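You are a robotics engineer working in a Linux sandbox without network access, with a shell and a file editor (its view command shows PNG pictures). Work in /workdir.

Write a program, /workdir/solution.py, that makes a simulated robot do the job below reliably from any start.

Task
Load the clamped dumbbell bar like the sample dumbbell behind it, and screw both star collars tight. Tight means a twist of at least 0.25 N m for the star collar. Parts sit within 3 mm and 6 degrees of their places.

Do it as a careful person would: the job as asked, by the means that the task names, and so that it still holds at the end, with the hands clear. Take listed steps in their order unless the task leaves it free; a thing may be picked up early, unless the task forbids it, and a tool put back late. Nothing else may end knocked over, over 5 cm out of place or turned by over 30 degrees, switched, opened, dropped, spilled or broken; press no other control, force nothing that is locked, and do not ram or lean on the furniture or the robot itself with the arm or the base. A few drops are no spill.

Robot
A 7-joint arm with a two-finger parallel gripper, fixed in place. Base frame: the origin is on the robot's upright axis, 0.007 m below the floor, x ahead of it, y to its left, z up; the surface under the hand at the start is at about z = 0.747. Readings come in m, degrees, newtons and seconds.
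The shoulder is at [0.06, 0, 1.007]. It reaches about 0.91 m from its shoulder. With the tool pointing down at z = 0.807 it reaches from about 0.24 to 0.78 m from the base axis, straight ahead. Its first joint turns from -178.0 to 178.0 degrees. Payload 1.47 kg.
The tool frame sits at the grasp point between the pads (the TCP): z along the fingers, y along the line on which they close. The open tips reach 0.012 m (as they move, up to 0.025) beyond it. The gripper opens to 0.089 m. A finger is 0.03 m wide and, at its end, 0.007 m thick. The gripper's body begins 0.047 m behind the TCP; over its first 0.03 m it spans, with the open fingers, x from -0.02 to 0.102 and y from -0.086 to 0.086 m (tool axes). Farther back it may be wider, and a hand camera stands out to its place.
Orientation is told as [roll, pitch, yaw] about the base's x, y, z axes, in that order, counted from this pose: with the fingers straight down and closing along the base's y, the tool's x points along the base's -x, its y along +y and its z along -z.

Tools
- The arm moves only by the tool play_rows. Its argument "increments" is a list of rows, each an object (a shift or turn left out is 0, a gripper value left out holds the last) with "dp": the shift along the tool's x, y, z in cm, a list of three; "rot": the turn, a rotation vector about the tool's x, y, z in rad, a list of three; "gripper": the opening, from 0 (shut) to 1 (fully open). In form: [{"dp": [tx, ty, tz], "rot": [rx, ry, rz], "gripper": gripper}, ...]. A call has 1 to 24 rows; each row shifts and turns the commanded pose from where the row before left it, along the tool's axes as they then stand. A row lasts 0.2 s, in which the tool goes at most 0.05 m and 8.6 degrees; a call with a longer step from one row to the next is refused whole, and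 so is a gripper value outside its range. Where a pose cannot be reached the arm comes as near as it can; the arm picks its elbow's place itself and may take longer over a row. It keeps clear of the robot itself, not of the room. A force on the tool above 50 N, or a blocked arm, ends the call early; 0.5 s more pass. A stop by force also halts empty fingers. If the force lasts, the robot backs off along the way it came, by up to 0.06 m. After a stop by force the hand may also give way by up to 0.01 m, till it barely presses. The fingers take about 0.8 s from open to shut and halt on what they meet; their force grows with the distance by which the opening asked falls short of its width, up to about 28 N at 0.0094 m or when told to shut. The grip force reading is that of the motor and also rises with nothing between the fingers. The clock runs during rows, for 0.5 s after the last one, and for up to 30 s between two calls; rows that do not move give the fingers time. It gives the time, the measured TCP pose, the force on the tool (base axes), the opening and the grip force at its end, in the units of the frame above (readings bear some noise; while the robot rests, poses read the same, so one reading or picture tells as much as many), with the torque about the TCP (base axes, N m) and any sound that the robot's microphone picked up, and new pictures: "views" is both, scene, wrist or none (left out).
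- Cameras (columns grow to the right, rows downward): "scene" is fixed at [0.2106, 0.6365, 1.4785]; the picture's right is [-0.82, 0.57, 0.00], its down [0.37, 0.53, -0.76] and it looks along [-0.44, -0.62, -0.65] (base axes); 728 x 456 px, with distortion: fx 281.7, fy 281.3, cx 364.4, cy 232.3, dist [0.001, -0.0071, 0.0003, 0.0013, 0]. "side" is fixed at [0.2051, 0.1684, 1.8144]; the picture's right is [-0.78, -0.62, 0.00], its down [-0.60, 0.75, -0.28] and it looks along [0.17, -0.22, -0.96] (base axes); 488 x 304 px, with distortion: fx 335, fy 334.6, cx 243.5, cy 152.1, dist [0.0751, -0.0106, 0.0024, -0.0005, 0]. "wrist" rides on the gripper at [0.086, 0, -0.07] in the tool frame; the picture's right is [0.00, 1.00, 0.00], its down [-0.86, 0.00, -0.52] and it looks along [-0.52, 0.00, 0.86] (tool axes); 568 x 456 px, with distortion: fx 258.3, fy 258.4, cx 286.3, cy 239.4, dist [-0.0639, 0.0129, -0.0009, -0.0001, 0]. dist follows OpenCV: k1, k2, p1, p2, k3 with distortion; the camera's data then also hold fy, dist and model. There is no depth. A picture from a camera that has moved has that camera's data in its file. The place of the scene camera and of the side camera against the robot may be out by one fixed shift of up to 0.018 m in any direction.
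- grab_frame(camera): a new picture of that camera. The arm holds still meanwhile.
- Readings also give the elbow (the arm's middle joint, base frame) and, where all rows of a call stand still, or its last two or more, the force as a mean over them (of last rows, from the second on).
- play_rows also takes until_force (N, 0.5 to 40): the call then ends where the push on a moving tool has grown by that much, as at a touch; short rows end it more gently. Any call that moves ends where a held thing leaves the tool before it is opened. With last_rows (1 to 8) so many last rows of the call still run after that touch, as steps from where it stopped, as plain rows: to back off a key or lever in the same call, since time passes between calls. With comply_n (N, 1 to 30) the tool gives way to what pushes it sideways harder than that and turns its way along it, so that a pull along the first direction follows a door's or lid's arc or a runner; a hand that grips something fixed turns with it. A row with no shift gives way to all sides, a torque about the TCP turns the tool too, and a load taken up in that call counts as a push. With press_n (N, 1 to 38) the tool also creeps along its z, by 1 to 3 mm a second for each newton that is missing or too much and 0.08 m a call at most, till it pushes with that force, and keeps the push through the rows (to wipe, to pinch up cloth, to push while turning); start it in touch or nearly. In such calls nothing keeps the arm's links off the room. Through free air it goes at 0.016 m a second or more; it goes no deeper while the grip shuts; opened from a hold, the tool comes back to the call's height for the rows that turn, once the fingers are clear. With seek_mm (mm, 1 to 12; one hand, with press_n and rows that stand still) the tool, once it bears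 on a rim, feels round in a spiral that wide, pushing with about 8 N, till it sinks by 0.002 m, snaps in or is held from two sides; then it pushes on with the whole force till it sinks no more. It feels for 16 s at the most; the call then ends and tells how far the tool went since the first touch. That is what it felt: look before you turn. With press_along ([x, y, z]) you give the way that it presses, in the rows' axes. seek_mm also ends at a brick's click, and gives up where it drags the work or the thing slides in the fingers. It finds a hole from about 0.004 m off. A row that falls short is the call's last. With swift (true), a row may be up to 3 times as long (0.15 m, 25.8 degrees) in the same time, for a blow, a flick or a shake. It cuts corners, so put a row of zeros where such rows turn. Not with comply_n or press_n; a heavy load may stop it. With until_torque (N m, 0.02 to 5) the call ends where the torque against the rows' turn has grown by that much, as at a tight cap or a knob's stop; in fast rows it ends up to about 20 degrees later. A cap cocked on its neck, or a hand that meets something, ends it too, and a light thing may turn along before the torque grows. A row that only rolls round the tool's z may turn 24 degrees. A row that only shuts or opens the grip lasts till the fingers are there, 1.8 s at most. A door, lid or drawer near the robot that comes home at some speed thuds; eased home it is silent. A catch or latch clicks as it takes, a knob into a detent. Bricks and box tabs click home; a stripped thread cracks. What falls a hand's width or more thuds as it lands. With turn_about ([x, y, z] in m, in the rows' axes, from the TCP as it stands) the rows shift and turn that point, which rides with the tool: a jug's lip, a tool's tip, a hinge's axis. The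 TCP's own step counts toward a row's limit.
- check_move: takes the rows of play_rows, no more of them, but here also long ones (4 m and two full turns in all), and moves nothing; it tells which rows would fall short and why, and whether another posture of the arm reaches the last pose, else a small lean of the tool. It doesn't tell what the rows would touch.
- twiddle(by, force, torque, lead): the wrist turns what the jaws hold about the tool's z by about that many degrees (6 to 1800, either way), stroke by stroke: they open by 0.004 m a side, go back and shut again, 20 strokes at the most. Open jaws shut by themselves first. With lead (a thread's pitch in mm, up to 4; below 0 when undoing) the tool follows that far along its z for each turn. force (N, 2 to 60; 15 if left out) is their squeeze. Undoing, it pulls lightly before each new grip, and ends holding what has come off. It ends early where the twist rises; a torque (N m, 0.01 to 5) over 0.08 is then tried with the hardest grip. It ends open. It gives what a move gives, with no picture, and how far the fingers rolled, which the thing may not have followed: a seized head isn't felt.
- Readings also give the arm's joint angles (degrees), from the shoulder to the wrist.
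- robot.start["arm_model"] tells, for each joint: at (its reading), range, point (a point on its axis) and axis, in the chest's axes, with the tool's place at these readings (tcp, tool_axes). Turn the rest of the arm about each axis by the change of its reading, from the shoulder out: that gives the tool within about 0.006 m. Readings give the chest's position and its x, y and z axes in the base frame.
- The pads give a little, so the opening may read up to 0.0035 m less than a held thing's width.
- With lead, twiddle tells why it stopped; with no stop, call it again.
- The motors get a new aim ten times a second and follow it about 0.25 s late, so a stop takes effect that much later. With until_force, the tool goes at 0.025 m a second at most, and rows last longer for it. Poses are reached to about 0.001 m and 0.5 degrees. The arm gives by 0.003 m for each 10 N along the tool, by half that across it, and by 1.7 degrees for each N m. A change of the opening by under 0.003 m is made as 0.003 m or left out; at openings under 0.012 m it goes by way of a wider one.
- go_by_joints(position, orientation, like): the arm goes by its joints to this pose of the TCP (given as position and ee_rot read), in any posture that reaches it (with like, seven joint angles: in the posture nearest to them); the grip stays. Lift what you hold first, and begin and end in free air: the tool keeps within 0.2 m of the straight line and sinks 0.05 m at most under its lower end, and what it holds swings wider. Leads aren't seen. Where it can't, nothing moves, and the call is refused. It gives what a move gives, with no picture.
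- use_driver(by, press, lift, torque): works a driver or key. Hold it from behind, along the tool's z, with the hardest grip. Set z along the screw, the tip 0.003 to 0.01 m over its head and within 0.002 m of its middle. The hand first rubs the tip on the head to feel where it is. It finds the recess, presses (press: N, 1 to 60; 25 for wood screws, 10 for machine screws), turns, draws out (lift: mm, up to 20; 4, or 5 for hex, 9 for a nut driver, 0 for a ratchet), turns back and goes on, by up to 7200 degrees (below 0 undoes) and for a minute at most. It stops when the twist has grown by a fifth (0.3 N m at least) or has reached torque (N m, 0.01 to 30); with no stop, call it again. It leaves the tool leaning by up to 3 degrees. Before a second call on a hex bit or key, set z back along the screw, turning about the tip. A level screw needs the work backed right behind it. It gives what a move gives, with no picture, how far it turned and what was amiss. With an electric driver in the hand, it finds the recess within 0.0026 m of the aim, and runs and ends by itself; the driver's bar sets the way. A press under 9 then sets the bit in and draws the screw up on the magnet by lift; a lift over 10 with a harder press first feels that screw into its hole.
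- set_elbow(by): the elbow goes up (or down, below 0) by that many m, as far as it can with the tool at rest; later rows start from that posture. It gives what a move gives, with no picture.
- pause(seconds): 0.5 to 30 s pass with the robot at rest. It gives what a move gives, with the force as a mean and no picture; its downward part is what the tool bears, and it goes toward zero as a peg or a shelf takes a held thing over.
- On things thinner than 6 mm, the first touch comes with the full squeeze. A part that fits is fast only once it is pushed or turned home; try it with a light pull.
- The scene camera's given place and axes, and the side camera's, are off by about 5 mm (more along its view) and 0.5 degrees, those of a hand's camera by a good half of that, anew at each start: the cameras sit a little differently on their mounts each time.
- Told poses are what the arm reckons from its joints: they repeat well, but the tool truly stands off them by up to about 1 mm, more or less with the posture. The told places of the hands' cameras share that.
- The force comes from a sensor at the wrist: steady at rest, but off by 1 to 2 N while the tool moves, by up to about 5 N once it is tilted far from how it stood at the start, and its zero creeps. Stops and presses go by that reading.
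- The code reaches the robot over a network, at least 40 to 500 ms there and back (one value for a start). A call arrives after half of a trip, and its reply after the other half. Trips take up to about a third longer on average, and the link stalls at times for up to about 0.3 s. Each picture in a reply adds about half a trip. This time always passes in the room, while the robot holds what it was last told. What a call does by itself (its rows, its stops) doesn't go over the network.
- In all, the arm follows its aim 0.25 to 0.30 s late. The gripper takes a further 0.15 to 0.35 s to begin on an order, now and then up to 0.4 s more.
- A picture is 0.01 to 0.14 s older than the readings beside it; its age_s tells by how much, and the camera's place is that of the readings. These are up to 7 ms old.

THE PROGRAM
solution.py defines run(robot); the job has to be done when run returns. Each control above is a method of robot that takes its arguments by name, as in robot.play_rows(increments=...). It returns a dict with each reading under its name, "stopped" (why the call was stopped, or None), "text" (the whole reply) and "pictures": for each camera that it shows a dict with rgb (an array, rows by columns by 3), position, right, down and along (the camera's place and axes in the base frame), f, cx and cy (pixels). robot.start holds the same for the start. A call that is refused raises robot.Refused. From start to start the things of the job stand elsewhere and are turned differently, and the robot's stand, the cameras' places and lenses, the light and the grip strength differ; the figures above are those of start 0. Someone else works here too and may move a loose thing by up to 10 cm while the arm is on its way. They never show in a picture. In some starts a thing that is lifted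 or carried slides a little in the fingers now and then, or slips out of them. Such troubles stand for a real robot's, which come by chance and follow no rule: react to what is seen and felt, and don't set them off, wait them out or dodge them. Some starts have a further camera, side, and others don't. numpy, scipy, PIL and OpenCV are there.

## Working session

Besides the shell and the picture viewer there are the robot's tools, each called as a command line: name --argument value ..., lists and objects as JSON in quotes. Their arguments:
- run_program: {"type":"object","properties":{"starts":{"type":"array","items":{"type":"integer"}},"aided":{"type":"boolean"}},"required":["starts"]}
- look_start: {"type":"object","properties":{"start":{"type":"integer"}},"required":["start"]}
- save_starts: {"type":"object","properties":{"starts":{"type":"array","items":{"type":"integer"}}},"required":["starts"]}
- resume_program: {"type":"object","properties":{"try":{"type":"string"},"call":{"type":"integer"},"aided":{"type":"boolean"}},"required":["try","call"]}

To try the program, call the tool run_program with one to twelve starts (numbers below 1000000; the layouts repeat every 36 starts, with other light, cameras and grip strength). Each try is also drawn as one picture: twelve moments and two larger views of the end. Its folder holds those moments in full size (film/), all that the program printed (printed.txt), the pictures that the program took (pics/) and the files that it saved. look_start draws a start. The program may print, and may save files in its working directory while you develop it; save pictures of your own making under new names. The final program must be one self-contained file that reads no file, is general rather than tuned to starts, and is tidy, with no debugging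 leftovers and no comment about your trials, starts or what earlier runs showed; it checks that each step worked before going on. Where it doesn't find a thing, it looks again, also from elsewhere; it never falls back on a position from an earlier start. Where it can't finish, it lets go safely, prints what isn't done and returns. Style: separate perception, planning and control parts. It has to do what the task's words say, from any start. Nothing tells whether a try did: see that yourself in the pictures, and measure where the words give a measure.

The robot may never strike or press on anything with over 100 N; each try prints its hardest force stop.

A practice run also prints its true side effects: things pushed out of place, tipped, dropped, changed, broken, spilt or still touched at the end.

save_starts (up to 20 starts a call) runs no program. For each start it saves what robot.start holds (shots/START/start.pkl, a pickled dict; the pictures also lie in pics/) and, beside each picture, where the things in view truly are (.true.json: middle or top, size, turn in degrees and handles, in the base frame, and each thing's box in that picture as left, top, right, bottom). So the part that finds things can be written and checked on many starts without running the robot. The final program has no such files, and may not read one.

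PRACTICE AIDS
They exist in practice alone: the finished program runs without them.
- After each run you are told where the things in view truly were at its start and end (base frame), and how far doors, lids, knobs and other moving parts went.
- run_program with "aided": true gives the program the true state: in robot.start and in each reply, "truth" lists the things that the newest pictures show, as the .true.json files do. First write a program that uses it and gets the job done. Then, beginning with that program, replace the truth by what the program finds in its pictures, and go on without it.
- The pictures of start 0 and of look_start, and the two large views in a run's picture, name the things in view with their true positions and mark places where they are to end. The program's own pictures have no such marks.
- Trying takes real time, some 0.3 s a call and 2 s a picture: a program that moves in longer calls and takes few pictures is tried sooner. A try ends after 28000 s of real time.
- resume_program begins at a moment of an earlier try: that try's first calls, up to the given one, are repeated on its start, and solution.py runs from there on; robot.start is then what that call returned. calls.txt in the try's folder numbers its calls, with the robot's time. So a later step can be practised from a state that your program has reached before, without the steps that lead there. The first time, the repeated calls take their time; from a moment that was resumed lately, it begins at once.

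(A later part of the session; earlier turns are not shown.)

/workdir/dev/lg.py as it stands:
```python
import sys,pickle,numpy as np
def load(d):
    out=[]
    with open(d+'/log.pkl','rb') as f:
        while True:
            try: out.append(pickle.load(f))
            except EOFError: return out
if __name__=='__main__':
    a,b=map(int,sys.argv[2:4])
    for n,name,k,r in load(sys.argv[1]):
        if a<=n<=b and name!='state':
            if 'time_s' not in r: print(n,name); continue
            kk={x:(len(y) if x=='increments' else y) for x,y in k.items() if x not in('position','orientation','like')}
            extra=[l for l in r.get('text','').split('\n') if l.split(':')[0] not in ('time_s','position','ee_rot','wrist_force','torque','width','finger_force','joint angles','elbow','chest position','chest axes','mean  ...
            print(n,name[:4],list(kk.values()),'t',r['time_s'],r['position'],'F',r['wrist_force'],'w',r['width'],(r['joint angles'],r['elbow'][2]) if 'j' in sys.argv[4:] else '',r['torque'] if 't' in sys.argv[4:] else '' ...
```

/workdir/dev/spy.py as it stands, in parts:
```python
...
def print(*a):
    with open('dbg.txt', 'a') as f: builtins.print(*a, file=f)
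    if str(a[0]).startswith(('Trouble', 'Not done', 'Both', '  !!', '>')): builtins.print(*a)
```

run_program --starts '[189,190,191,192,193,194,195,196,197,198,199,200]'

```text
start 189: the program ran to its end; ended at 1488 s after 589 calls; force stops 0; side effects: none; picture: runs/038_start189/film.png
truly, at the start (base frame, m): red weight plate middle [0.121, 0.476, 0.794], turned 44.0 degrees; red weight plate middle [0.029, 0.57, 0.794], turned 44.0 degrees; blue weight plate middle [0.183, 0.413, 0.783], turned 44.0 degrees; blue weight plate middle [0.06, 0.539, 0.783], turned 44.0 degrees; yellow weight plate middle [0.152, 0.444, 0.775], turned 44.0 degrees; red weight plate middle [0.381, 0.339, 0.794], turned 41.0 degrees; red weight plate middle [0.468, 0.24, 0.794], turned 41.0 degrees; blue weight plate middle [0.352, 0.372, 0.783], turned 41.0 degrees; blue weight plate middle [0.439, 0.273, 0.783], turned 41.0 degrees; yellow weight plate middle [0.498, 0.207, 0.775], turned 41.0 degrees; star collar middle [0.091, 0.507, 0.774], turned -45.0 degrees; star collar middle [0.41, 0.306, 0.774], turned -47.0 degrees; slotted plate holder middle [0.106, 0.492, 0.751], turned -46.0 degrees
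truly, at the end (base frame, m): red weight plate middle [0.298, 0.563, 0.832], turned -127.0 degrees; red weight plate middle [0.289, 0.57, 0.832], turned -127.0 degrees; blue weight plate middle [0.281, 0.576, 0.832], turned -127.0 degrees; blue weight plate middle [0.274, 0.581, 0.832], turned -127.0 degrees; yellow weight plate middle [0.267, 0.586, 0.832], turned -127.0 degrees; red weight plate middle [0.418, 0.472, 0.832], turned 53.0 degrees; red weight plate middle [0.427, 0.465, 0.832], turned 53.0 degrees; blue weight plate middle [0.435, 0.459, 0.832], turned 52.0 degrees; blue weight plate middle [0.442, 0.454, 0.832], turned 53.0 degrees; yellow weight plate middle [0.449, 0.448, 0.832], turned 53.0 degrees; star collar middle [0.257, 0.594, 0.833], turned -127.0 degrees; star collar middle [0.459, 0.441, 0.833], turned -127.0 degrees; slotted plate holder middle [0.106, 0.492, 0.751], turned -46.0 degrees; sample dumbbell middle [0.524, 0.62, 0.785], turned -39.0 degrees; sample sign middle [0.475, 0.841, 0.819], turned -44.0 degrees; slotted plate holder middle [0.425, 0.29, 0.751], turned -49.0 degrees
Both ends are loaded like the sample and both collars are tight.

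start 190: the program ran to its end; ended at 1922 s after 757 calls; force stops 0; side effects: none; picture: runs/038_start190/film.png
truly, at the start (base frame, m): red weight plate middle [0.29, 0.572, 0.797], turned 60.0 degrees; red weight plate middle [0.175, 0.638, 0.797], turned 60.0 degrees; blue weight plate middle [0.366, 0.529, 0.786], turned 60.0 degrees; blue weight plate middle [0.213, 0.616, 0.786], turned 60.0 degrees; yellow weight plate middle [0.328, 0.551, 0.778], turned 60.0 degrees; red weight plate middle [0.517, 0.312, 0.797], turned 14.0 degrees; red weight plate middle [0.55, 0.184, 0.797], turned 14.0 degrees; blue weight plate middle [0.506, 0.355, 0.786], turned 14.0 degrees; blue weight plate middle [0.539, 0.227, 0.786], turned 14.0 degrees; yellow weight plate middle [0.561, 0.142, 0.778], turned 14.0 degrees; star collar middle [0.251, 0.594, 0.777], turned -29.0 degrees; star collar middle [0.528, 0.27, 0.777], turned -74.0 degrees; slotted plate holder middle [0.27, 0.583, 0.754], turned -30.0 degrees; slotted plate holder middle [0.534, 0.248, 0.754], turned -76.0 degrees
truly, at the end (base frame, m): red weight plate middle [0.42, 0.559, 0.835], turned 40.0 degrees; red weight plate middle [0.413, 0.568, 0.835], turned 40.0 degrees; blue weight plate middle [0.53, 0.427, 0.835], turned 40.0 degrees; blue weight plate middle [0.406, 0.575, 0.835], turned 40.0 degrees; yellow weight plate middle [0.541, 0.414, 0.835], turned -140.0 degrees; red weight plate middle [0.516, 0.443, 0.835], turned 40.0 degrees; red weight plate middle [0.524, 0.435, 0.835], turned 40.0 degrees; blue weight plate middle [0.536, 0.421, 0.835], turned 40.0 degrees; blue weight plate middle [0.401, 0.582, 0.835], turned 40.0 degrees; yellow weight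 plate middle [0.395, 0.589, 0.835], turned 40.0 degrees; star collar middle [0.387, 0.599, 0.836], turned 40.0 degrees; star collar middle [0.55, 0.404, 0.836], turned -140.0 degrees; slotted plate holder middle [0.526, 0.242, 0.754], turned -75.0 degrees; sample dumbbell middle [0.504, 0.691, 0.788], turned -26.0 degrees; sample sign middle [0.728, 0.734, 0.822], turned -52.0 degrees; slotted plate holder middle [0.27, 0.583, 0.754], turned -30.0 degrees
  !! call 199 t 460.4 stopped in row 7: the held thing left the tool; the commanded pose is now the measured one {'heard': 'thud'}
Trouble in putting on a collar part: the part has slipped out of the fingers.
  !! call 231 t 556.5 stopped in row 10: the held thing left the tool; the commanded pose is now the measured one {'heard': 'thud'}
Trouble in putting on a collar part: the part has slipped out of the fingers.
Both ends are loaded like the sample and both collars are tight.

start 191: the program ran to its end; ended at 1374 s after 511 calls; force stops 0; side effects: none; picture: runs/038_start191/film.png
truly, at the start (base frame, m): red weight plate middle [0.199, 0.362, 0.798], turned 62.0 degrees; red weight plate middle [0.083, 0.424, 0.798], turned 62.0 degrees; blue weight plate middle [0.277, 0.32, 0.787], turned 62.0 degrees; blue weight plate middle [0.122, 0.404, 0.787], turned 62.0 degrees; yellow weight plate middle [0.238, 0.341, 0.779], turned 62.0 degrees; red weight plate middle [0.374, 0.24, 0.798], turned 29.0 degrees; red weight plate middle [0.438, 0.125, 0.798], turned 29.0 degrees; blue weight plate middle [0.353, 0.279, 0.787], turned 29.0 degrees; blue weight plate middle [0.417, 0.164, 0.787], turned 29.0 degrees; yellow weight plate middle [0.459, 0.087, 0.779], turned 29.0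 degrees; star collar middle [0.16, 0.383, 0.778], turned -28.0 degrees; star collar middle [0.395, 0.202, 0.778], turned -59.0 degrees; slotted plate holder middle [0.406, 0.183, 0.755], turned -61.0 degrees
truly, at the end (base frame, m): red weight plate middle [0.314, 0.466, 0.836], turned 52.0 degrees; red weight plate middle [0.306, 0.473, 0.836], turned -128.0 degrees; blue weight plate middle [0.297, 0.479, 0.836], turned 52.0 degrees; blue weight plate middle [0.29, 0.485, 0.836], turned 52.0 degrees; yellow weight plate middle [0.284, 0.49, 0.836], turned 52.0 degrees; red weight plate middle [0.433, 0.373, 0.836], turned 52.0 degrees; red weight plate middle [0.441, 0.366, 0.836], turned 52.0 degrees; blue weight plate middle [0.449, 0.36, 0.836], turned -128.0 degrees; blue weight plate middle [0.456, 0.354, 0.836], turned 52.0 degrees; yellow weight plate middle [0.463, 0.349, 0.836], turned 52.0 degrees; star collar middle [0.274, 0.498, 0.837], turned -128.0 degrees; star collar middle [0.473, 0.341, 0.837], turned 52.0 degrees; sample dumbbell middle [0.394, 0.643, 0.789], turned -32.0 degrees; slotted plate holder middle [0.18, 0.372, 0.755], turned -28.0 degrees; sample sign middle [0.578, 0.7, 0.823], turned -38.0 degrees; slotted plate holder middle [0.406, 0.183, 0.755], turned -61.0 degrees
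Both ends are loaded like the sample and both collars are tight.

start 192: the program ran to its end; ended at 1546 s after 593 calls; force stops 0; side effects: none; picture: runs/038_start192/film.png
truly, at the start (base frame, m): red weight plate middle [0.191, 0.502, 0.801], turned 47.0 degrees; red weight plate middle [0.095, 0.593, 0.801], turned 47.0 degrees; blue weight plate middle [0.254, 0.442, 0.79], turned 47.0 degrees; blue weight plate middle [0.127, 0.562, 0.79], turned 47.0 degrees; yellow weight plate middle [0.223, 0.472, 0.782], turned 47.0 degrees; red weight plate middle [0.47, 0.333, 0.801], turned 45.0 degrees; red weight plate middle [0.563, 0.239, 0.801], turned 45.0 degrees; blue weight plate middle [0.44, 0.365, 0.79], turned 45.0 degrees; blue weight plate middle [0.532, 0.271, 0.79], turned 45.0 degrees; yellow weight plate middle [0.594, 0.208, 0.782], turned 45.0 degrees; star collar middle [0.159, 0.532, 0.781], turned -43.0 degrees; star collar middle [0.501, 0.302, 0.781], turned -44.0 degrees; slotted plate holder middle [0.517, 0.286, 0.758], turned -45.0 degrees
truly, at the end (base frame, m): red weight plate middle [0.312, 0.537, 0.839], turned -128.0 degrees; red weight plate middle [0.448, 0.429, 0.839], turned -128.0 degrees; blue weight plate middle [0.297, 0.548, 0.839], turned 52.0 degrees; blue weight plate middle [0.463, 0.417, 0.839], turned -128.0 degrees; yellow weight plate middle [0.291, 0.554, 0.839], turned -129.0 degrees; red weight plate middle [0.321, 0.529, 0.839], turned 52.0 degrees; red weight plate middle [0.439, 0.435, 0.839], turned 52.0 degrees; blue weight plate middle [0.304, 0.542, 0.839], turned 52.0 degrees; blue weight plate middle [0.455, 0.422, 0.839], turned 52.0 degrees; yellow weight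 plate middle [0.469, 0.412, 0.839], turned -128.0 degrees; star collar middle [0.479, 0.404, 0.841], turned 51.0 degrees; star collar middle [0.28, 0.562, 0.841], turned 52.0 degrees; slotted plate holder middle [0.175, 0.517, 0.758], turned -43.0 degrees; sample dumbbell middle [0.525, 0.535, 0.793], turned -63.0 degrees; slotted plate holder middle [0.517, 0.286, 0.758], turned -45.0 degrees; sample sign middle [0.677, 0.659, 0.826], turned -45.0 degrees
Both ends are loaded like the sample and both collars are tight.

start 193: the program ran to its end; ended at 1460 s after 548 calls; force stops 0; side effects: none; picture: runs/038_start193/film.png
truly, at the start (base frame, m): red weight plate middle [0.286, 0.387, 0.804], turned 23.0 degrees; red weight plate middle [0.235, 0.508, 0.804], turned 23.0 degrees; blue weight plate middle [0.321, 0.306, 0.793], turned 23.0 degrees; blue weight plate middle [0.252, 0.468, 0.793], turned 23.0 degrees; yellow weight plate middle [0.304, 0.346, 0.785], turned 23.0 degrees; red weight plate middle [0.459, 0.199, 0.804], turned 29.0 degrees; red weight plate middle [0.522, 0.083, 0.804], turned 29.0 degrees; blue weight plate middle [0.437, 0.238, 0.793], turned 29.0 degrees; blue weight plate middle [0.501, 0.122, 0.793], turned 29.0 degrees; yellow weight plate middle [0.543, 0.044, 0.785], turned 29.0 degrees; star collar middle [0.269, 0.427, 0.784], turned -66.0 degrees; star collar middle [0.48, 0.16, 0.784], turned -60.0 degrees; slotted plate holder middle [0.278, 0.407, 0.761], turned -67.0 degrees
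truly, at the end (base frame, m): red weight plate middle [0.46, 0.43, 0.842], turned -146.0 degrees; red weight plate middle [0.453, 0.439, 0.842], turned -146.0 degrees; blue weight plate middle [0.443, 0.455, 0.842], turned -146.0 degrees; blue weight plate middle [0.448, 0.448, 0.842], turned -146.0 degrees; yellow weight plate middle [0.438, 0.462, 0.842], turned -146.0 degrees; red weight plate middle [0.544, 0.305, 0.842], turned 34.0 degrees; red weight plate middle [0.55, 0.296, 0.842], turned 34.0 degrees; blue weight plate middle [0.556, 0.288, 0.842], turned 34.0 degrees; blue weight plate middle [0.561, 0.28, 0.842], turned 34.0 degrees; yellow weight plate middle [0.566, 0.273, 0.842], turned -146.0 degrees; star collar middle [0.431, 0.473, 0.843], turned -146.0 degrees; star collar middle [0.573, 0.262, 0.843], turned 34.0 degrees; sample dumbbell middle [0.527, 0.533, 0.795], turned -34.0 degrees; slotted plate holder middle [0.278, 0.407, 0.761], turned -67.0 degrees; sample sign middle [0.781, 0.538, 0.829], turned -68.0 degrees; slotted plate holder middle [0.49, 0.141, 0.761], turned -61.0 degrees
Both ends are loaded like the sample and both collars are tight.

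start 194: the program ran to its end; ended at 1643 s after 681 calls; force stops 0; side effects: none; picture: runs/038_start194/film.png
truly, at the start (base frame, m): red weight plate middle [0.274, 0.519, 0.792], turned 42.0 degrees; red weight plate middle [0.186, 0.617, 0.792], turned 42.0 degrees; blue weight plate middle [0.333, 0.454, 0.781], turned 42.0 degrees; blue weight plate middle [0.215, 0.584, 0.781], turned 42.0 degrees; yellow weight plate middle [0.303, 0.486, 0.773], turned 42.0 degrees; red weight plate middle [0.397, 0.296, 0.792], turned 27.0 degrees; red weight plate middle [0.456, 0.178, 0.792], turned 27.0 degrees; blue weight plate middle [0.377, 0.335, 0.781], turned 27.0 degrees; blue weight plate middle [0.436, 0.217, 0.781], turned 27.0 degrees; yellow weight plate middle [0.476, 0.138, 0.773], turned 27.0 degrees; star collar middle [0.245, 0.552, 0.772], turned -47.0 degrees; star collar middle [0.417, 0.256, 0.772], turned -62.0 degrees; slotted plate holder middle [0.259, 0.535, 0.749], turned -48.0 degrees
truly, at the end (base frame, m): red weight plate middle [0.448, 0.462, 0.83], turned -143.0 degrees; red weight plate middle [0.442, 0.47, 0.83], turned -143.0 degrees; blue weight plate middle [0.435, 0.478, 0.83], turned 37.0 degrees; blue weight plate middle [0.43, 0.486, 0.83], turned -143.0 degrees; yellow weight plate middle [0.425, 0.492, 0.83], turned 37.0 degrees; red weight plate middle [0.538, 0.34, 0.83], turned 37.0 degrees; red weight plate middle [0.544, 0.331, 0.83], turned 37.0 degrees; blue weight plate middle [0.555, 0.316, 0.83], turned 37.0 degrees; blue weight plate middle [0.55, 0.323, 0.83], turned 36.0 degrees; yellow weight plate middle [0.561, 0.309, 0.83], turned -143.0 degrees; star collar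 middle [0.417, 0.503, 0.831], turned -143.0 degrees; star collar middle [0.568, 0.299, 0.831], turned -143.0 degrees; slotted plate holder middle [0.427, 0.237, 0.749], turned -63.0 degrees; sample dumbbell middle [0.617, 0.524, 0.783], turned -49.0 degrees; sample sign middle [0.789, 0.589, 0.817], turned -53.0 degrees
  !! call 167 t 365.7 stopped in row 9: the held thing left the tool; the commanded pose is now the measured one {}
Trouble in putting on a collar part: the part has slipped out of the fingers.
  !! call 200 t 448.2 stopped in row 12: the held thing left the tool; the commanded pose is now the measured one {'heard': 'thud'}
Trouble in putting on a collar part: the part has slipped out of the fingers.
Both ends are loaded like the sample and both collars are tight.

start 195: the program ran to its end; ended at 1295 s after 523 calls; force stops 0; side effects: none; picture: runs/038_start195/film.png
truly, at the start (base frame, m): red weight plate middle [0.361, 0.216, 0.794], turned -16.0 degrees; red weight plate middle [0.396, 0.343, 0.794], turned -16.0 degrees; blue weight plate middle [0.337, 0.131, 0.783], turned -16.0 degrees; blue weight plate middle [0.385, 0.3, 0.783], turned -16.0 degrees; yellow weight plate middle [0.349, 0.173, 0.776], turned -16.0 degrees; red weight plate middle [0.413, -0.097, 0.794], turned 1.0 degrees; red weight plate middle [0.416, -0.229, 0.794], turned 1.0 degrees; blue weight plate middle [0.411, -0.053, 0.783], turned 1.0 degrees; blue weight plate middle [0.415, -0.185, 0.783], turned 1.0 degrees; yellow weight plate middle [0.417, -0.273, 0.776], turned 1.0 degrees; star collar middle [0.373, 0.258, 0.775], turned -105.0 degrees; star collar middle [0.414, -0.141, 0.775], turned -87.0 degrees; slotted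 plate holder middle [0.367, 0.237, 0.751], turned -106.0 degrees; sample dumbbell middle [0.717, 0.117, 0.786], turned -73.0 degrees
truly, at the end (base frame, m): red weight plate middle [0.539, 0.153, 0.833], turned -173.0 degrees; red weight plate middle [0.538, 0.164, 0.833], turned -173.0 degrees; blue weight plate middle [0.535, 0.183, 0.833], turned -173.0 degrees; blue weight plate middle [0.537, 0.174, 0.833], turned -173.0 degrees; yellow weight plate middle [0.534, 0.191, 0.833], turned -173.0 degrees; red weight plate middle [0.556, 0.003, 0.833], turned 7.0 degrees; red weight plate middle [0.558, -0.008, 0.833], turned -173.0 degrees; blue weight plate middle [0.559, -0.018, 0.833], turned 7.0 degrees; blue weight plate middle [0.56, -0.027, 0.833], turned -173.0 degrees; yellow weight plate middle [0.561, -0.035, 0.833], turned -173.0 degrees; star collar middle [0.533, 0.204, 0.834], turned -173.0 degrees; star collar middle [0.562, -0.048, 0.834], turned 7.0 degrees; slotted plate holder middle [0.367, 0.237, 0.751], turned -106.0 degrees; sample dumbbell middle [0.717, 0.117, 0.786], turned -73.0 degrees; sample sign middle [0.869, 0.149, 0.82], turned -84.0 degrees; slotted plate holder middle [0.414, -0.163, 0.751], turned -89.0 degrees
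Both ends are loaded like the sample and both collars are tight.

start 196: the program ran to its end; ended at 1474 s after 618 calls; force stops 0; side effects: none; picture: runs/038_start196/film.png
truly, at the start (base frame, m): red weight plate middle [0.334, 0.493, 0.794], turned 14.0 degrees; red weight plate middle [0.303, 0.621, 0.794], turned 14.0 degrees; blue weight plate middle [0.355, 0.408, 0.783], turned 14.0 degrees; blue weight plate middle [0.313, 0.579, 0.783], turned 14.0 degrees; yellow weight plate middle [0.344, 0.45, 0.775], turned 14.0 degrees; red weight plate middle [0.503, 0.21, 0.794], turned 14.0 degrees; red weight plate middle [0.535, 0.082, 0.794], turned 14.0 degrees; blue weight plate middle [0.493, 0.252, 0.783], turned 14.0 degrees; blue weight plate middle [0.524, 0.124, 0.783], turned 14.0 degrees; yellow weight plate middle [0.545, 0.039, 0.775], turned 14.0 degrees; star collar middle [0.324, 0.536, 0.774], turned -76.0 degrees; star collar middle [0.514, 0.167, 0.774], turned -75.0 degrees; slotted plate holder middle [0.329, 0.514, 0.751], turned -76.0 degrees; slotted plate holder middle [0.519, 0.146, 0.751], turned -76.0 degrees
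truly, at the end (base frame, m): red weight plate middle [0.462, 0.453, 0.832], turned -147.0 degrees; red weight plate middle [0.456, 0.462, 0.832], turned 33.0 degrees; blue weight plate middle [0.451, 0.47, 0.832], turned -147.0 degrees; blue weight plate middle [0.445, 0.478, 0.832], turned -147.0 degrees; yellow weight plate middle [0.441, 0.485, 0.832], turned 34.0 degrees; red weight plate middle [0.545, 0.326, 0.832], turned 33.0 degrees; red weight plate middle [0.551, 0.317, 0.832], turned 33.0 degrees; blue weight plate middle [0.557, 0.309, 0.832], turned 33.0 degrees; blue weight plate middle [0.561, 0.301, 0.832], turned 33.0 degrees; yellow weight plate middle [0.566, 0.294, 0.832], turned 33.0 degrees; star collar middle [0.434, 0.496, 0.833], turned -147.0 degrees; star collar middle [0.573, 0.284, 0.833], turned 33.0 degrees; slotted plate holder middle [0.329, 0.514, 0.751], turned -76.0 degrees; sample dumbbell middle [0.571, 0.564, 0.785], turned -38.0 degrees; sample sign middle [0.77, 0.593, 0.819], turned -54.0 degrees; slotted plate holder middle [0.519, 0.146, 0.751], turned -76.0 degrees
  !! call 77 t 161.2 stopped in row 7: the held thing left the tool; the commanded pose is now the measured one {}
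Trouble in putting on a red part: the part has slipped out of the fingers.
  !! call 115 t 240.4 stopped in row 8: the held thing left the tool; the commanded pose is now the measured one {}
Trouble in putting on a red part: the part has slipped out of the fingers.
Both ends are loaded like the sample and both collars are tight.

start 197: the program ran to its end; ended at 1476 s after 655 calls; force stops 0; side effects: none; picture: runs/038_start197/film.png
truly, at the start (base frame, m): red weight plate middle [0.209, 0.595, 0.791], turned 57.0 degrees; red weight plate middle [0.098, 0.667, 0.791], turned 57.0 degrees; blue weight plate middle [0.282, 0.547, 0.78], turned 57.0 degrees; blue weight plate middle [0.135, 0.643, 0.78], turned 57.0 degrees; yellow weight plate middle [0.246, 0.571, 0.772], turned 57.0 degrees; red weight plate middle [0.563, 0.346, 0.791], turned 40.0 degrees; red weight plate middle [0.648, 0.245, 0.791], turned 40.0 degrees; blue weight plate middle [0.535, 0.38, 0.78], turned 40.0 degrees; blue weight plate middle [0.62, 0.279, 0.78], turned 40.0 degrees; yellow weight plate middle [0.676, 0.211, 0.772], turned 40.0 degrees; star collar middle [0.172, 0.619, 0.771], turned -32.0 degrees; star collar middle [0.591, 0.313, 0.771], turned -49.0 degrees; slotted plate holder middle [0.606, 0.296, 0.748], turned -50.0 degrees
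truly, at the end (base frame, m): red weight plate middle [0.371, 0.543, 0.829], turned 48.0 degrees; red weight plate middle [0.363, 0.55, 0.829], turned -132.0 degrees; blue weight plate middle [0.355, 0.557, 0.829], turned 48.0 degrees; blue weight plate middle [0.349, 0.563, 0.829], turned -132.0 degrees; yellow weight plate middle [0.342, 0.568, 0.829], turned 48.0 degrees; red weight plate middle [0.483, 0.442, 0.829], turned 48.0 degrees; red weight plate middle [0.491, 0.435, 0.829], turned 48.0 degrees; blue weight plate middle [0.499, 0.428, 0.83], turned -132.0 degrees; blue weight plate middle [0.506, 0.422, 0.829], turned 48.0 degrees; yellow weight plate middle [0.512, 0.417, 0.829], turned -132.0 degrees; star collar middle [0.332, 0.577, 0.831], turned -132.0 degrees; star collar middle [0.522, 0.408, 0.831], turned 48.0 degrees; sample dumbbell middle [0.433, 0.671, 0.783], turned -24.0 degrees; slotted plate holder middle [0.18, 0.588, 0.748], turned -33.0 degrees; sample sign middle [0.688, 0.712, 0.816], turned -40.0 degrees
Both ends are loaded like the sample and both collars are tight.

start 198: the program ran to its end; ended at 1562 s after 585 calls; force stops 0; side effects: none; picture: runs/038_start198/film.png
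truly, at the start (base frame, m): red weight plate middle [0.2, 0.457, 0.796], turned 24.0 degrees; red weight plate middle [0.147, 0.578, 0.796], turned 24.0 degrees; blue weight plate middle [0.235, 0.376, 0.785], turned 24.0 degrees; blue weight plate middle [0.165, 0.538, 0.785], turned 24.0 degrees; yellow weight plate middle [0.218, 0.417, 0.778], turned 24.0 degrees; red weight plate middle [0.394, 0.263, 0.796], turned 56.0 degrees; red weight plate middle [0.504, 0.19, 0.796], turned 56.0 degrees; blue weight plate middle [0.358, 0.287, 0.785], turned 56.0 degrees; blue weight plate middle [0.468, 0.214, 0.785], turned 56.0 degrees; yellow weight plate middle [0.541, 0.166, 0.778], turned 56.0 degrees; star collar middle [0.183, 0.497, 0.777], turned -66.0 degrees; star collar middle [0.431, 0.239, 0.777], turned -32.0 degrees; slotted plate holder middle [0.449, 0.226, 0.753], turned -34.0 degrees; sample dumbbell middle [0.484, 0.563, 0.788], turned -42.0 degrees; slotted plate holder middle [0.191, 0.477, 0.753], turned -66.0 degrees
truly, at the end (base frame, m): red weight plate middle [0.38, 0.445, 0.835], turned -137.0 degrees; red weight plate middle [0.49, 0.325, 0.835], turned -137.0 degrees; blue weight plate middle [0.366, 0.46, 0.835], turned -137.0 degrees; blue weight plate middle [0.503, 0.312, 0.835], turned -137.0 degrees; yellow weight plate middle [0.354, 0.473, 0.835], turned -138.0 degrees; red weight plate middle [0.373, 0.453, 0.835], turned 43.0 degrees; red weight plate middle [0.482, 0.334, 0.835], turned -137.0 degrees; blue weight plate middle [0.36, 0.467, 0.835], turned 43.0 degrees; blue weight plate middle [0.497, 0.318, 0.835], turned -137.0 degrees; yellow weight plate middle [0.508, 0.305, 0.835], turned -137.0 degrees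; star collar middle [0.517, 0.296, 0.836], turned 43.0 degrees; star collar middle [0.345, 0.483, 0.836], turned 43.0 degrees; sample dumbbell middle [0.484, 0.563, 0.788], turned -42.0 degrees; slotted plate holder middle [0.191, 0.477, 0.753], turned -66.0 degrees; slotted plate holder middle [0.449, 0.226, 0.753], turned -34.0 degrees; sample sign middle [0.632, 0.658, 0.822], turned -43.0 degrees
  !! call 67 t 159.4 stopped in row 7: the held thing left the tool; the commanded pose is now the measured one {}
Trouble in putting on a red part: the part has slipped out of the fingers.
Both ends are loaded like the sample and both collars are tight.

start 199: the program ran to its end; ended at 1407 s after 547 calls; force stops 0; side effects: none; picture: runs/038_start199/film.png
truly, at the start (base frame, m): red weight plate middle [0.238, 0.507, 0.796], turned 13.0 degrees; red weight plate middle [0.207, 0.636, 0.796], turned 13.0 degrees; blue weight plate middle [0.258, 0.422, 0.785], turned 13.0 degrees; blue weight plate middle [0.217, 0.593, 0.785], turned 13.0 degrees; yellow weight plate middle [0.248, 0.465, 0.777], turned 13.0 degrees; red weight plate middle [0.324, 0.294, 0.796], turned 17.0 degrees; red weight plate middle [0.363, 0.167, 0.796], turned 17.0 degrees; blue weight plate middle [0.311, 0.336, 0.785], turned 17.0 degrees; blue weight plate middle [0.35, 0.209, 0.785], turned 17.0 degrees; yellow weight plate middle [0.376, 0.125, 0.777], turned 17.0 degrees; star collar middle [0.228, 0.55, 0.776], turned -76.0 degrees; star collar middle [0.337, 0.251, 0.776], turned -71.0 degrees; slotted plate holder middle [0.343, 0.23, 0.753], turned -73.0 degrees; sample dumbbell middle [0.546, 0.528, 0.787], turned -78.0 degrees
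truly, at the end (base frame, m): red weight plate middle [0.379, 0.473, 0.834], turned -146.0 degrees; red weight plate middle [0.373, 0.482, 0.834], turned -146.0 degrees; blue weight plate middle [0.368, 0.49, 0.834], turned -146.0 degrees; blue weight plate middle [0.363, 0.498, 0.834], turned -146.0 degrees; yellow weight plate middle [0.358, 0.505, 0.834], turned -147.0 degrees; red weight plate middle [0.463, 0.347, 0.834], turned -146.0 degrees; red weight plate middle [0.469, 0.337, 0.834], turned 34.0 degrees; blue weight plate middle [0.474, 0.329, 0.834], turned -146.0 degrees; blue weight plate middle [0.479, 0.322, 0.834], turned 34.0 degrees; yellow weight plate middle [0.484, 0.315, 0.834], turned 34.0 degrees; star collar middle [0.351, 0.515, 0.835], turned -146.0 degrees; star collar middle [0.491, 0.304, 0.835], turned 34.0 degrees; slotted plate holder middle [0.343, 0.23, 0.753], turned -73.0 degrees; sample dumbbell middle [0.546, 0.528, 0.787], turned -78.0 degrees; sample sign middle [0.706, 0.62, 0.821], turned -56.0 degrees; slotted plate holder middle [0.233, 0.529, 0.753], turned -77.0 degrees
Both ends are loaded like the sample and both collars are tight.

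start 200: the program ran to its end; ended at 1399 s after 576 calls; force stops 0; side effects: none; picture: runs/038_start200/film.png
truly, at the start (base frame, m): red weight plate middle [0.242, 0.479, 0.798], turned 48.0 degrees; red weight plate middle [0.144, 0.567, 0.798], turned 48.0 degrees; blue weight plate middle [0.308, 0.42, 0.787], turned 48.0 degrees; blue weight plate middle [0.177, 0.538, 0.787], turned 48.0 degrees; yellow weight plate middle [0.275, 0.449, 0.779], turned 48.0 degrees; red weight plate middle [0.413, 0.214, 0.798], turned 58.0 degrees; red weight plate middle [0.526, 0.145, 0.798], turned 58.0 degrees; blue weight plate middle [0.376, 0.237, 0.787], turned 58.0 degrees; blue weight plate middle [0.488, 0.168, 0.787], turned 58.0 degrees; yellow weight plate middle [0.563, 0.122, 0.779], turned 58.0 degrees; star collar middle [0.21, 0.508, 0.779], turned -41.0 degrees; star collar middle [0.451, 0.191, 0.779], turned -30.0 degrees; slotted plate holder middle [0.47, 0.18, 0.755], turned -32.0 degrees
truly, at the end (base frame, m): red weight plate middle [0.353, 0.437, 0.837], turned 42.0 degrees; red weight plate middle [0.346, 0.445, 0.837], turned 42.0 degrees; blue weight plate middle [0.469, 0.31, 0.837], turned -138.0 degrees; blue weight plate middle [0.339, 0.453, 0.837], turned -138.0 degrees; yellow weight plate middle [0.48, 0.296, 0.837], turned -135.0 degrees; red weight plate middle [0.455, 0.325, 0.837], turned -138.0 degrees; red weight plate middle [0.462, 0.317, 0.837], turned -138.0 degrees; blue weight plate middle [0.475, 0.303, 0.837], turned -138.0 degrees; blue weight plate middle [0.333, 0.459, 0.837], turned -138.0 degrees; yellow weight plate middle [0.327, 0.466, 0.837], turned -138.0 degrees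; star collar middle [0.319, 0.475, 0.838], turned -138.0 degrees; star collar middle [0.489, 0.287, 0.838], turned 42.0 degrees; sample dumbbell middle [0.583, 0.381, 0.79], turned -43.0 degrees; slotted plate holder middle [0.469, 0.18, 0.755], turned -32.0 degrees; sample sign middle [0.576, 0.645, 0.824], turned -48.0 degrees; slotted plate holder middle [0.226, 0.493, 0.755], turned -42.0 degrees
  !! call 235 t 538.8 stopped in row 7: the held thing left the tool; the commanded pose is now the measured one {}
Trouble in putting on a red part: the part has slipped out of the fingers.
Both ends are loaded like the sample and both collars are tight.
```

```bash
cd /workdir && grep -E "short|twist|==" runs/038_start200/dbg.txt | tail -75 | cut -c1-120; ls runs/038_start200/film
```

```text
== t=49 call 31 putting on a red part (-1,)
  short 0.6
== t=120 call 57 putting on a red part (-1,)
  short 0.7
== t=191 call 87 putting on a blue part (-1,)
  short 0.8
== t=252 call 112 putting on a blue part (-1,)
  short 0.9
== t=315 call 136 putting on a yellow part (-1,)
  short 0.8
== t=378 call 163 putting on a collar part (-1,)
  short 18.0
== t=455 call 199 putting on a red part (1,)
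  short -0.5
== t=516 call 225 putting on a red part (1,)
== t=542 call 238 putting on a red part (1,)
  short -0.2
== t=658 call 287 putting on a blue part (1,)
  short -0.5
== t=730 call 316 putting on a blue part (1,)
  short -0.4
== t=793 call 343 putting on a yellow part (1,)
  short -0.4
== t=856 call 370 putting on a collar part (1,)
  short 17.1
== t=948 call 414 tightening a collar (1,)
  stroke w=50.0 lean 25 left 15.8 twist -0.09 [-0.4 -4.3 -0.1] -10.1
  stroke w=50.0 lean 25 left 14.8 twist -0.08 [-1.9 -4.9  0.1] -10.1
  stroke w=50.0 lean 25 left 13.8 twist -0.01 [-1.7 -4.1  0.3] -9.7
  stroke w=50.0 lean 25 left 12.8 twist -0.03 [-0.2 -7.   0. ] -9.9
  stroke w=50.0 lean 25 left 11.8 twist -0.05 [ 0.7 -7.1  0.4] -9.4
  stroke w=50.0 lean 25 left 10.8 twist 0.06 [-0.5 -5.   0. ] -9.0
  stroke w=50.0 lean 25 left 9.8 twist -0.07 [-1.2 -4.3  0.1] -8.5
  stroke w=50.0 lean 25 left 8.8 twist -0.01 [-1.  -5.7 -0.2] -8.9
  stroke w=50.0 lean 25 left 7.8 twist -0.08 [-0.1 -5.  -0.1] -8.9
  stroke w=50.0 lean 25 left 6.8 twist -0.11 [ 0.4 -4.5 -0.3] -8.5
  stroke w=50.0 lean 25 left 5.8 twist -0.03 [-1.2 -4.   0. ] -8.7
  stroke w=50.0 lean 25 left 4.8 twist 0.05 [-0.9 -2.4  0. ] -8.2
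  stroke w=50.0 lean 25 left 3.8 twist -0.09 [-0.4 -7.5 -0.3] -8.8
  stroke w=50.0 lean 25 left 2.8 twist -0.01 [ 0.1 -5.7  0. ] -8.2
  stroke w=50.0 lean 25 left 1.8 twist -0.02 [ 0.8 -6.5 -0.1] -8.5
  stroke w=50.0 lean 25 left 0.8 twist -0.05 [-1.9 -5.5 -0.2] -7.9
  stroke w=50.0 lean 25 left 0.0 twist -0.01 [-0.8 -6.7 -0.1] -7.5
    twist 0.75 w=50.0
    twist 0.58 w=50.0
    twist 0.58 w=50.0
  stroke w=50.0 lean -12 left 0.0 twist 0.58 [ 2.8 -5.3 -2.8] 5.1
  short -0.5
== t=1172 call 491 tightening a collar (-1,)
  stroke w=50.0 lean 40 left 16.8 twist 0.08 [ 4.5 -1.1  0.4] 2.0
  stroke w=50.0 lean 40 left 15.8 twist 0.03 [ 2.7 -0.8  0.3] 3.7
  stroke w=50.0 lean 40 left 14.8 twist 0.06 [3.4 2.2 0.4] 3.2
  stroke w=50.0 lean 40 left 13.8 twist 0.10 [2.4 1.  0.1] 4.8
  stroke w=50.5 lean 40 left 12.8 twist 0.12 [3.2 0.6 0.5] 4.2
  stroke w=50.0 lean 40 left 11.8 twist 0.12 [ 3.1 -0.9  0.3] 5.7
  stroke w=50.0 lean 40 left 10.8 twist 0.02 [1.2 1.5 0.4] 4.8
  stroke w=50.0 lean 40 left 9.8 twist 0.07 [ 3.  -1.3  0.5] 6.3
  stroke w=50.0 lean 40 left 8.8 twist 0.06 [4.9 2.4 0.4] 5.8
  stroke w=50.0 lean 40 left 7.8 twist 0.07 [4.1 2.  0.4] 7.3
  stroke w=50.0 lean 40 left 6.8 twist 0.08 [ 4.5 -0.1  0.5] 8.7
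  stroke w=50.0 lean 40 left 5.8 twist -0.00 [2.7 0.7 0.2] 10.0
  stroke w=50.0 lean 40 left 4.8 twist 0.08 [2.9 1.4 0.4] 9.4
  stroke w=50.0 lean 40 left 3.8 twist 0.05 [2.2 1.8 0.6] 10.8
  stroke w=50.0 lean 40 left 2.8 twist 0.11 [ 3.  -0.8  0.4] 12.0
  stroke w=50.0 lean 40 left 1.8 twist 0.13 [ 3.5 -1.4  0.8] 11.1
  stroke w=50.0 lean 40 left 0.8 twist 0.09 [5.1 5.1 0.6] 12.1
    twist 0.02 w=50.0
    twist 0.38 w=50.0
    twist 0.73 w=50.0
    twist 0.23 w=50.0
    twist 0.45 w=50.0
    twist 0.82 w=50.0
    twist 0.88 w=50.0
  stroke w=50.0 lean -8 left 0.6 twist 0.88 [-2.5 -0.7 -6.4] 18.6
  short 0.5
00_0s.png
01_38s.png
02_84s.png
03_159s.png
04_222s.png
05_320s.png
06_449s.png
07_634s.png
08_832s.png
09_1027s.png
10_1203s.png
11_1399s.png
```

View /workdir/runs/038_start200/film.png

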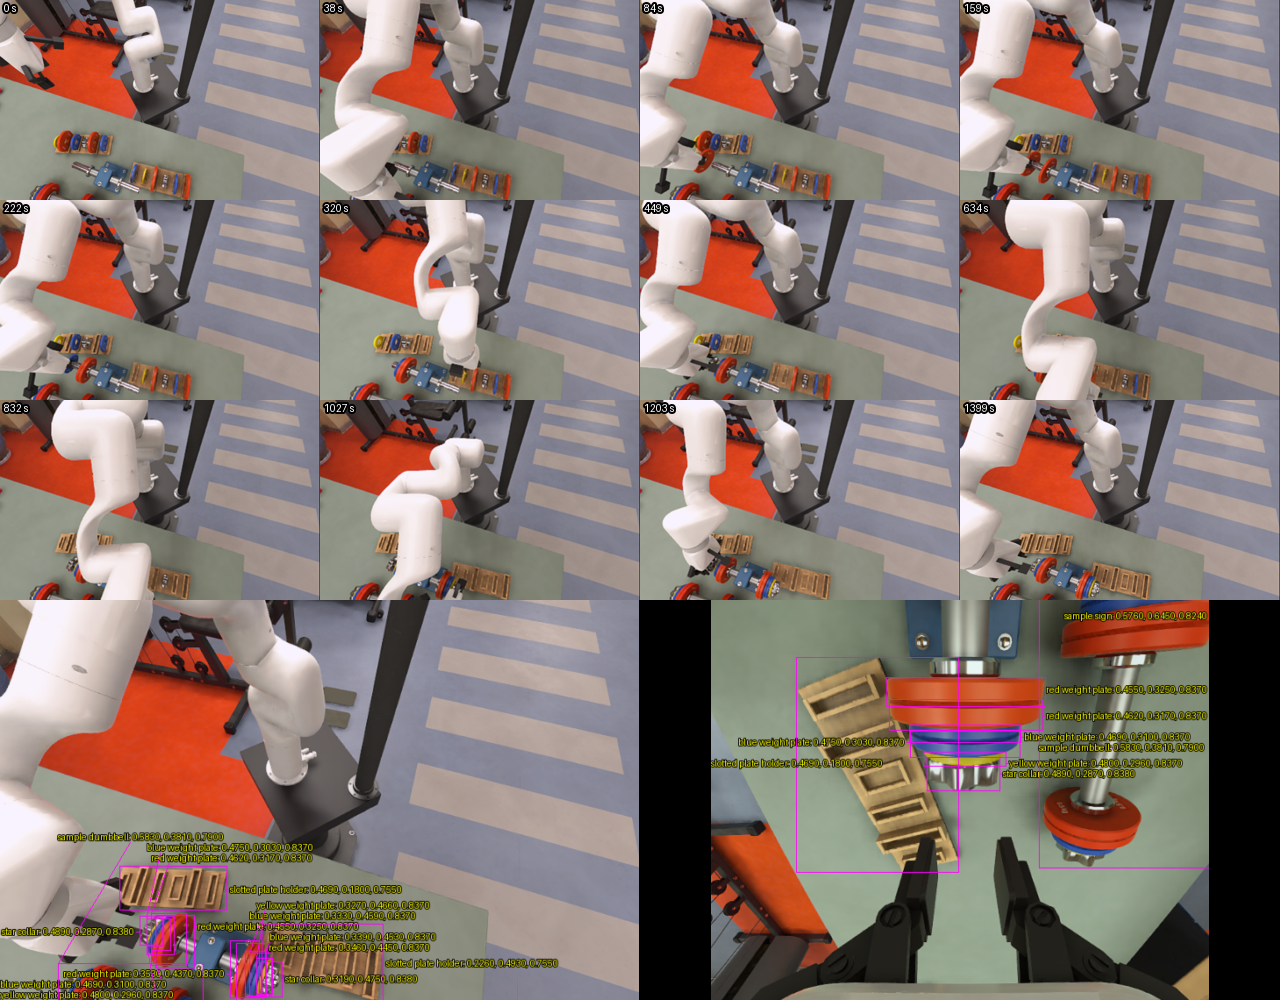

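```bash
cd /workdir && dev/py -c "
from PIL import Image
im=Image.open('runs/038_start200/film.png'); print(im.size)
im.crop((870,650,1060,810)).resize((950,800),Image.LANCZOS).save('tmp/a.png')"; ls runs/038_start200 | grep -v '^v[0-9]'; cat > dev/t29.py <<'EOF'
import sys; sys.path.insert(0,'dev')
from lg import load
L=load(sys.argv[1])
for c,n,k,r in L[::-1]:
    if r.get('truth'):
        for t in r['truth'][:6]: print(t)
        break
EOF
dev/py dev/t29.py runs/032_start156
```

```text
(1280, 1000)
calls.txt
dbg.txt
film
film.png
log.pkl
pics
printed.txt
solution.py
{'name': 'red weight plate', 'centre': [0.312, 0.537, 0.839], 'size': [0.096, 0.096, 0.011], 'yaw': -128.0, 'tilt': 90, 'foot_top_z': [0.787, 0.891]}
{'name': 'red weight plate', 'centre': [0.448, 0.429, 0.839], 'size': [0.096, 0.096, 0.011], 'yaw': -128.0, 'tilt': 90, 'foot_top_z': [0.786, 0.893]}
{'name': 'blue weight plate', 'centre': [0.297, 0.548, 0.839], 'size': [0.074, 0.074, 0.009], 'yaw': 52.0, 'tilt': 90, 'foot_top_z': [0.801, 0.878]}
{'name': 'blue weight plate', 'centre': [0.463, 0.417, 0.839], 'size': [0.074, 0.074, 0.009], 'yaw': -128.0, 'tilt': 90, 'foot_top_z': [0.8, 0.879]}
{'name': 'yellow weight plate', 'centre': [0.291, 0.554, 0.839], 'size': [0.058, 0.058, 0.008], 'yaw': -128.0, 'tilt': 90, 'foot_top_z': [0.81, 0.869]}
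{'name': 'red weight plate', 'centre': [0.321, 0.529, 0.839], 'size': [0.096, 0.096, 0.011], 'yaw': 52.0, 'tilt': 90, 'foot_top_z': [0.79, 0.889]}
```

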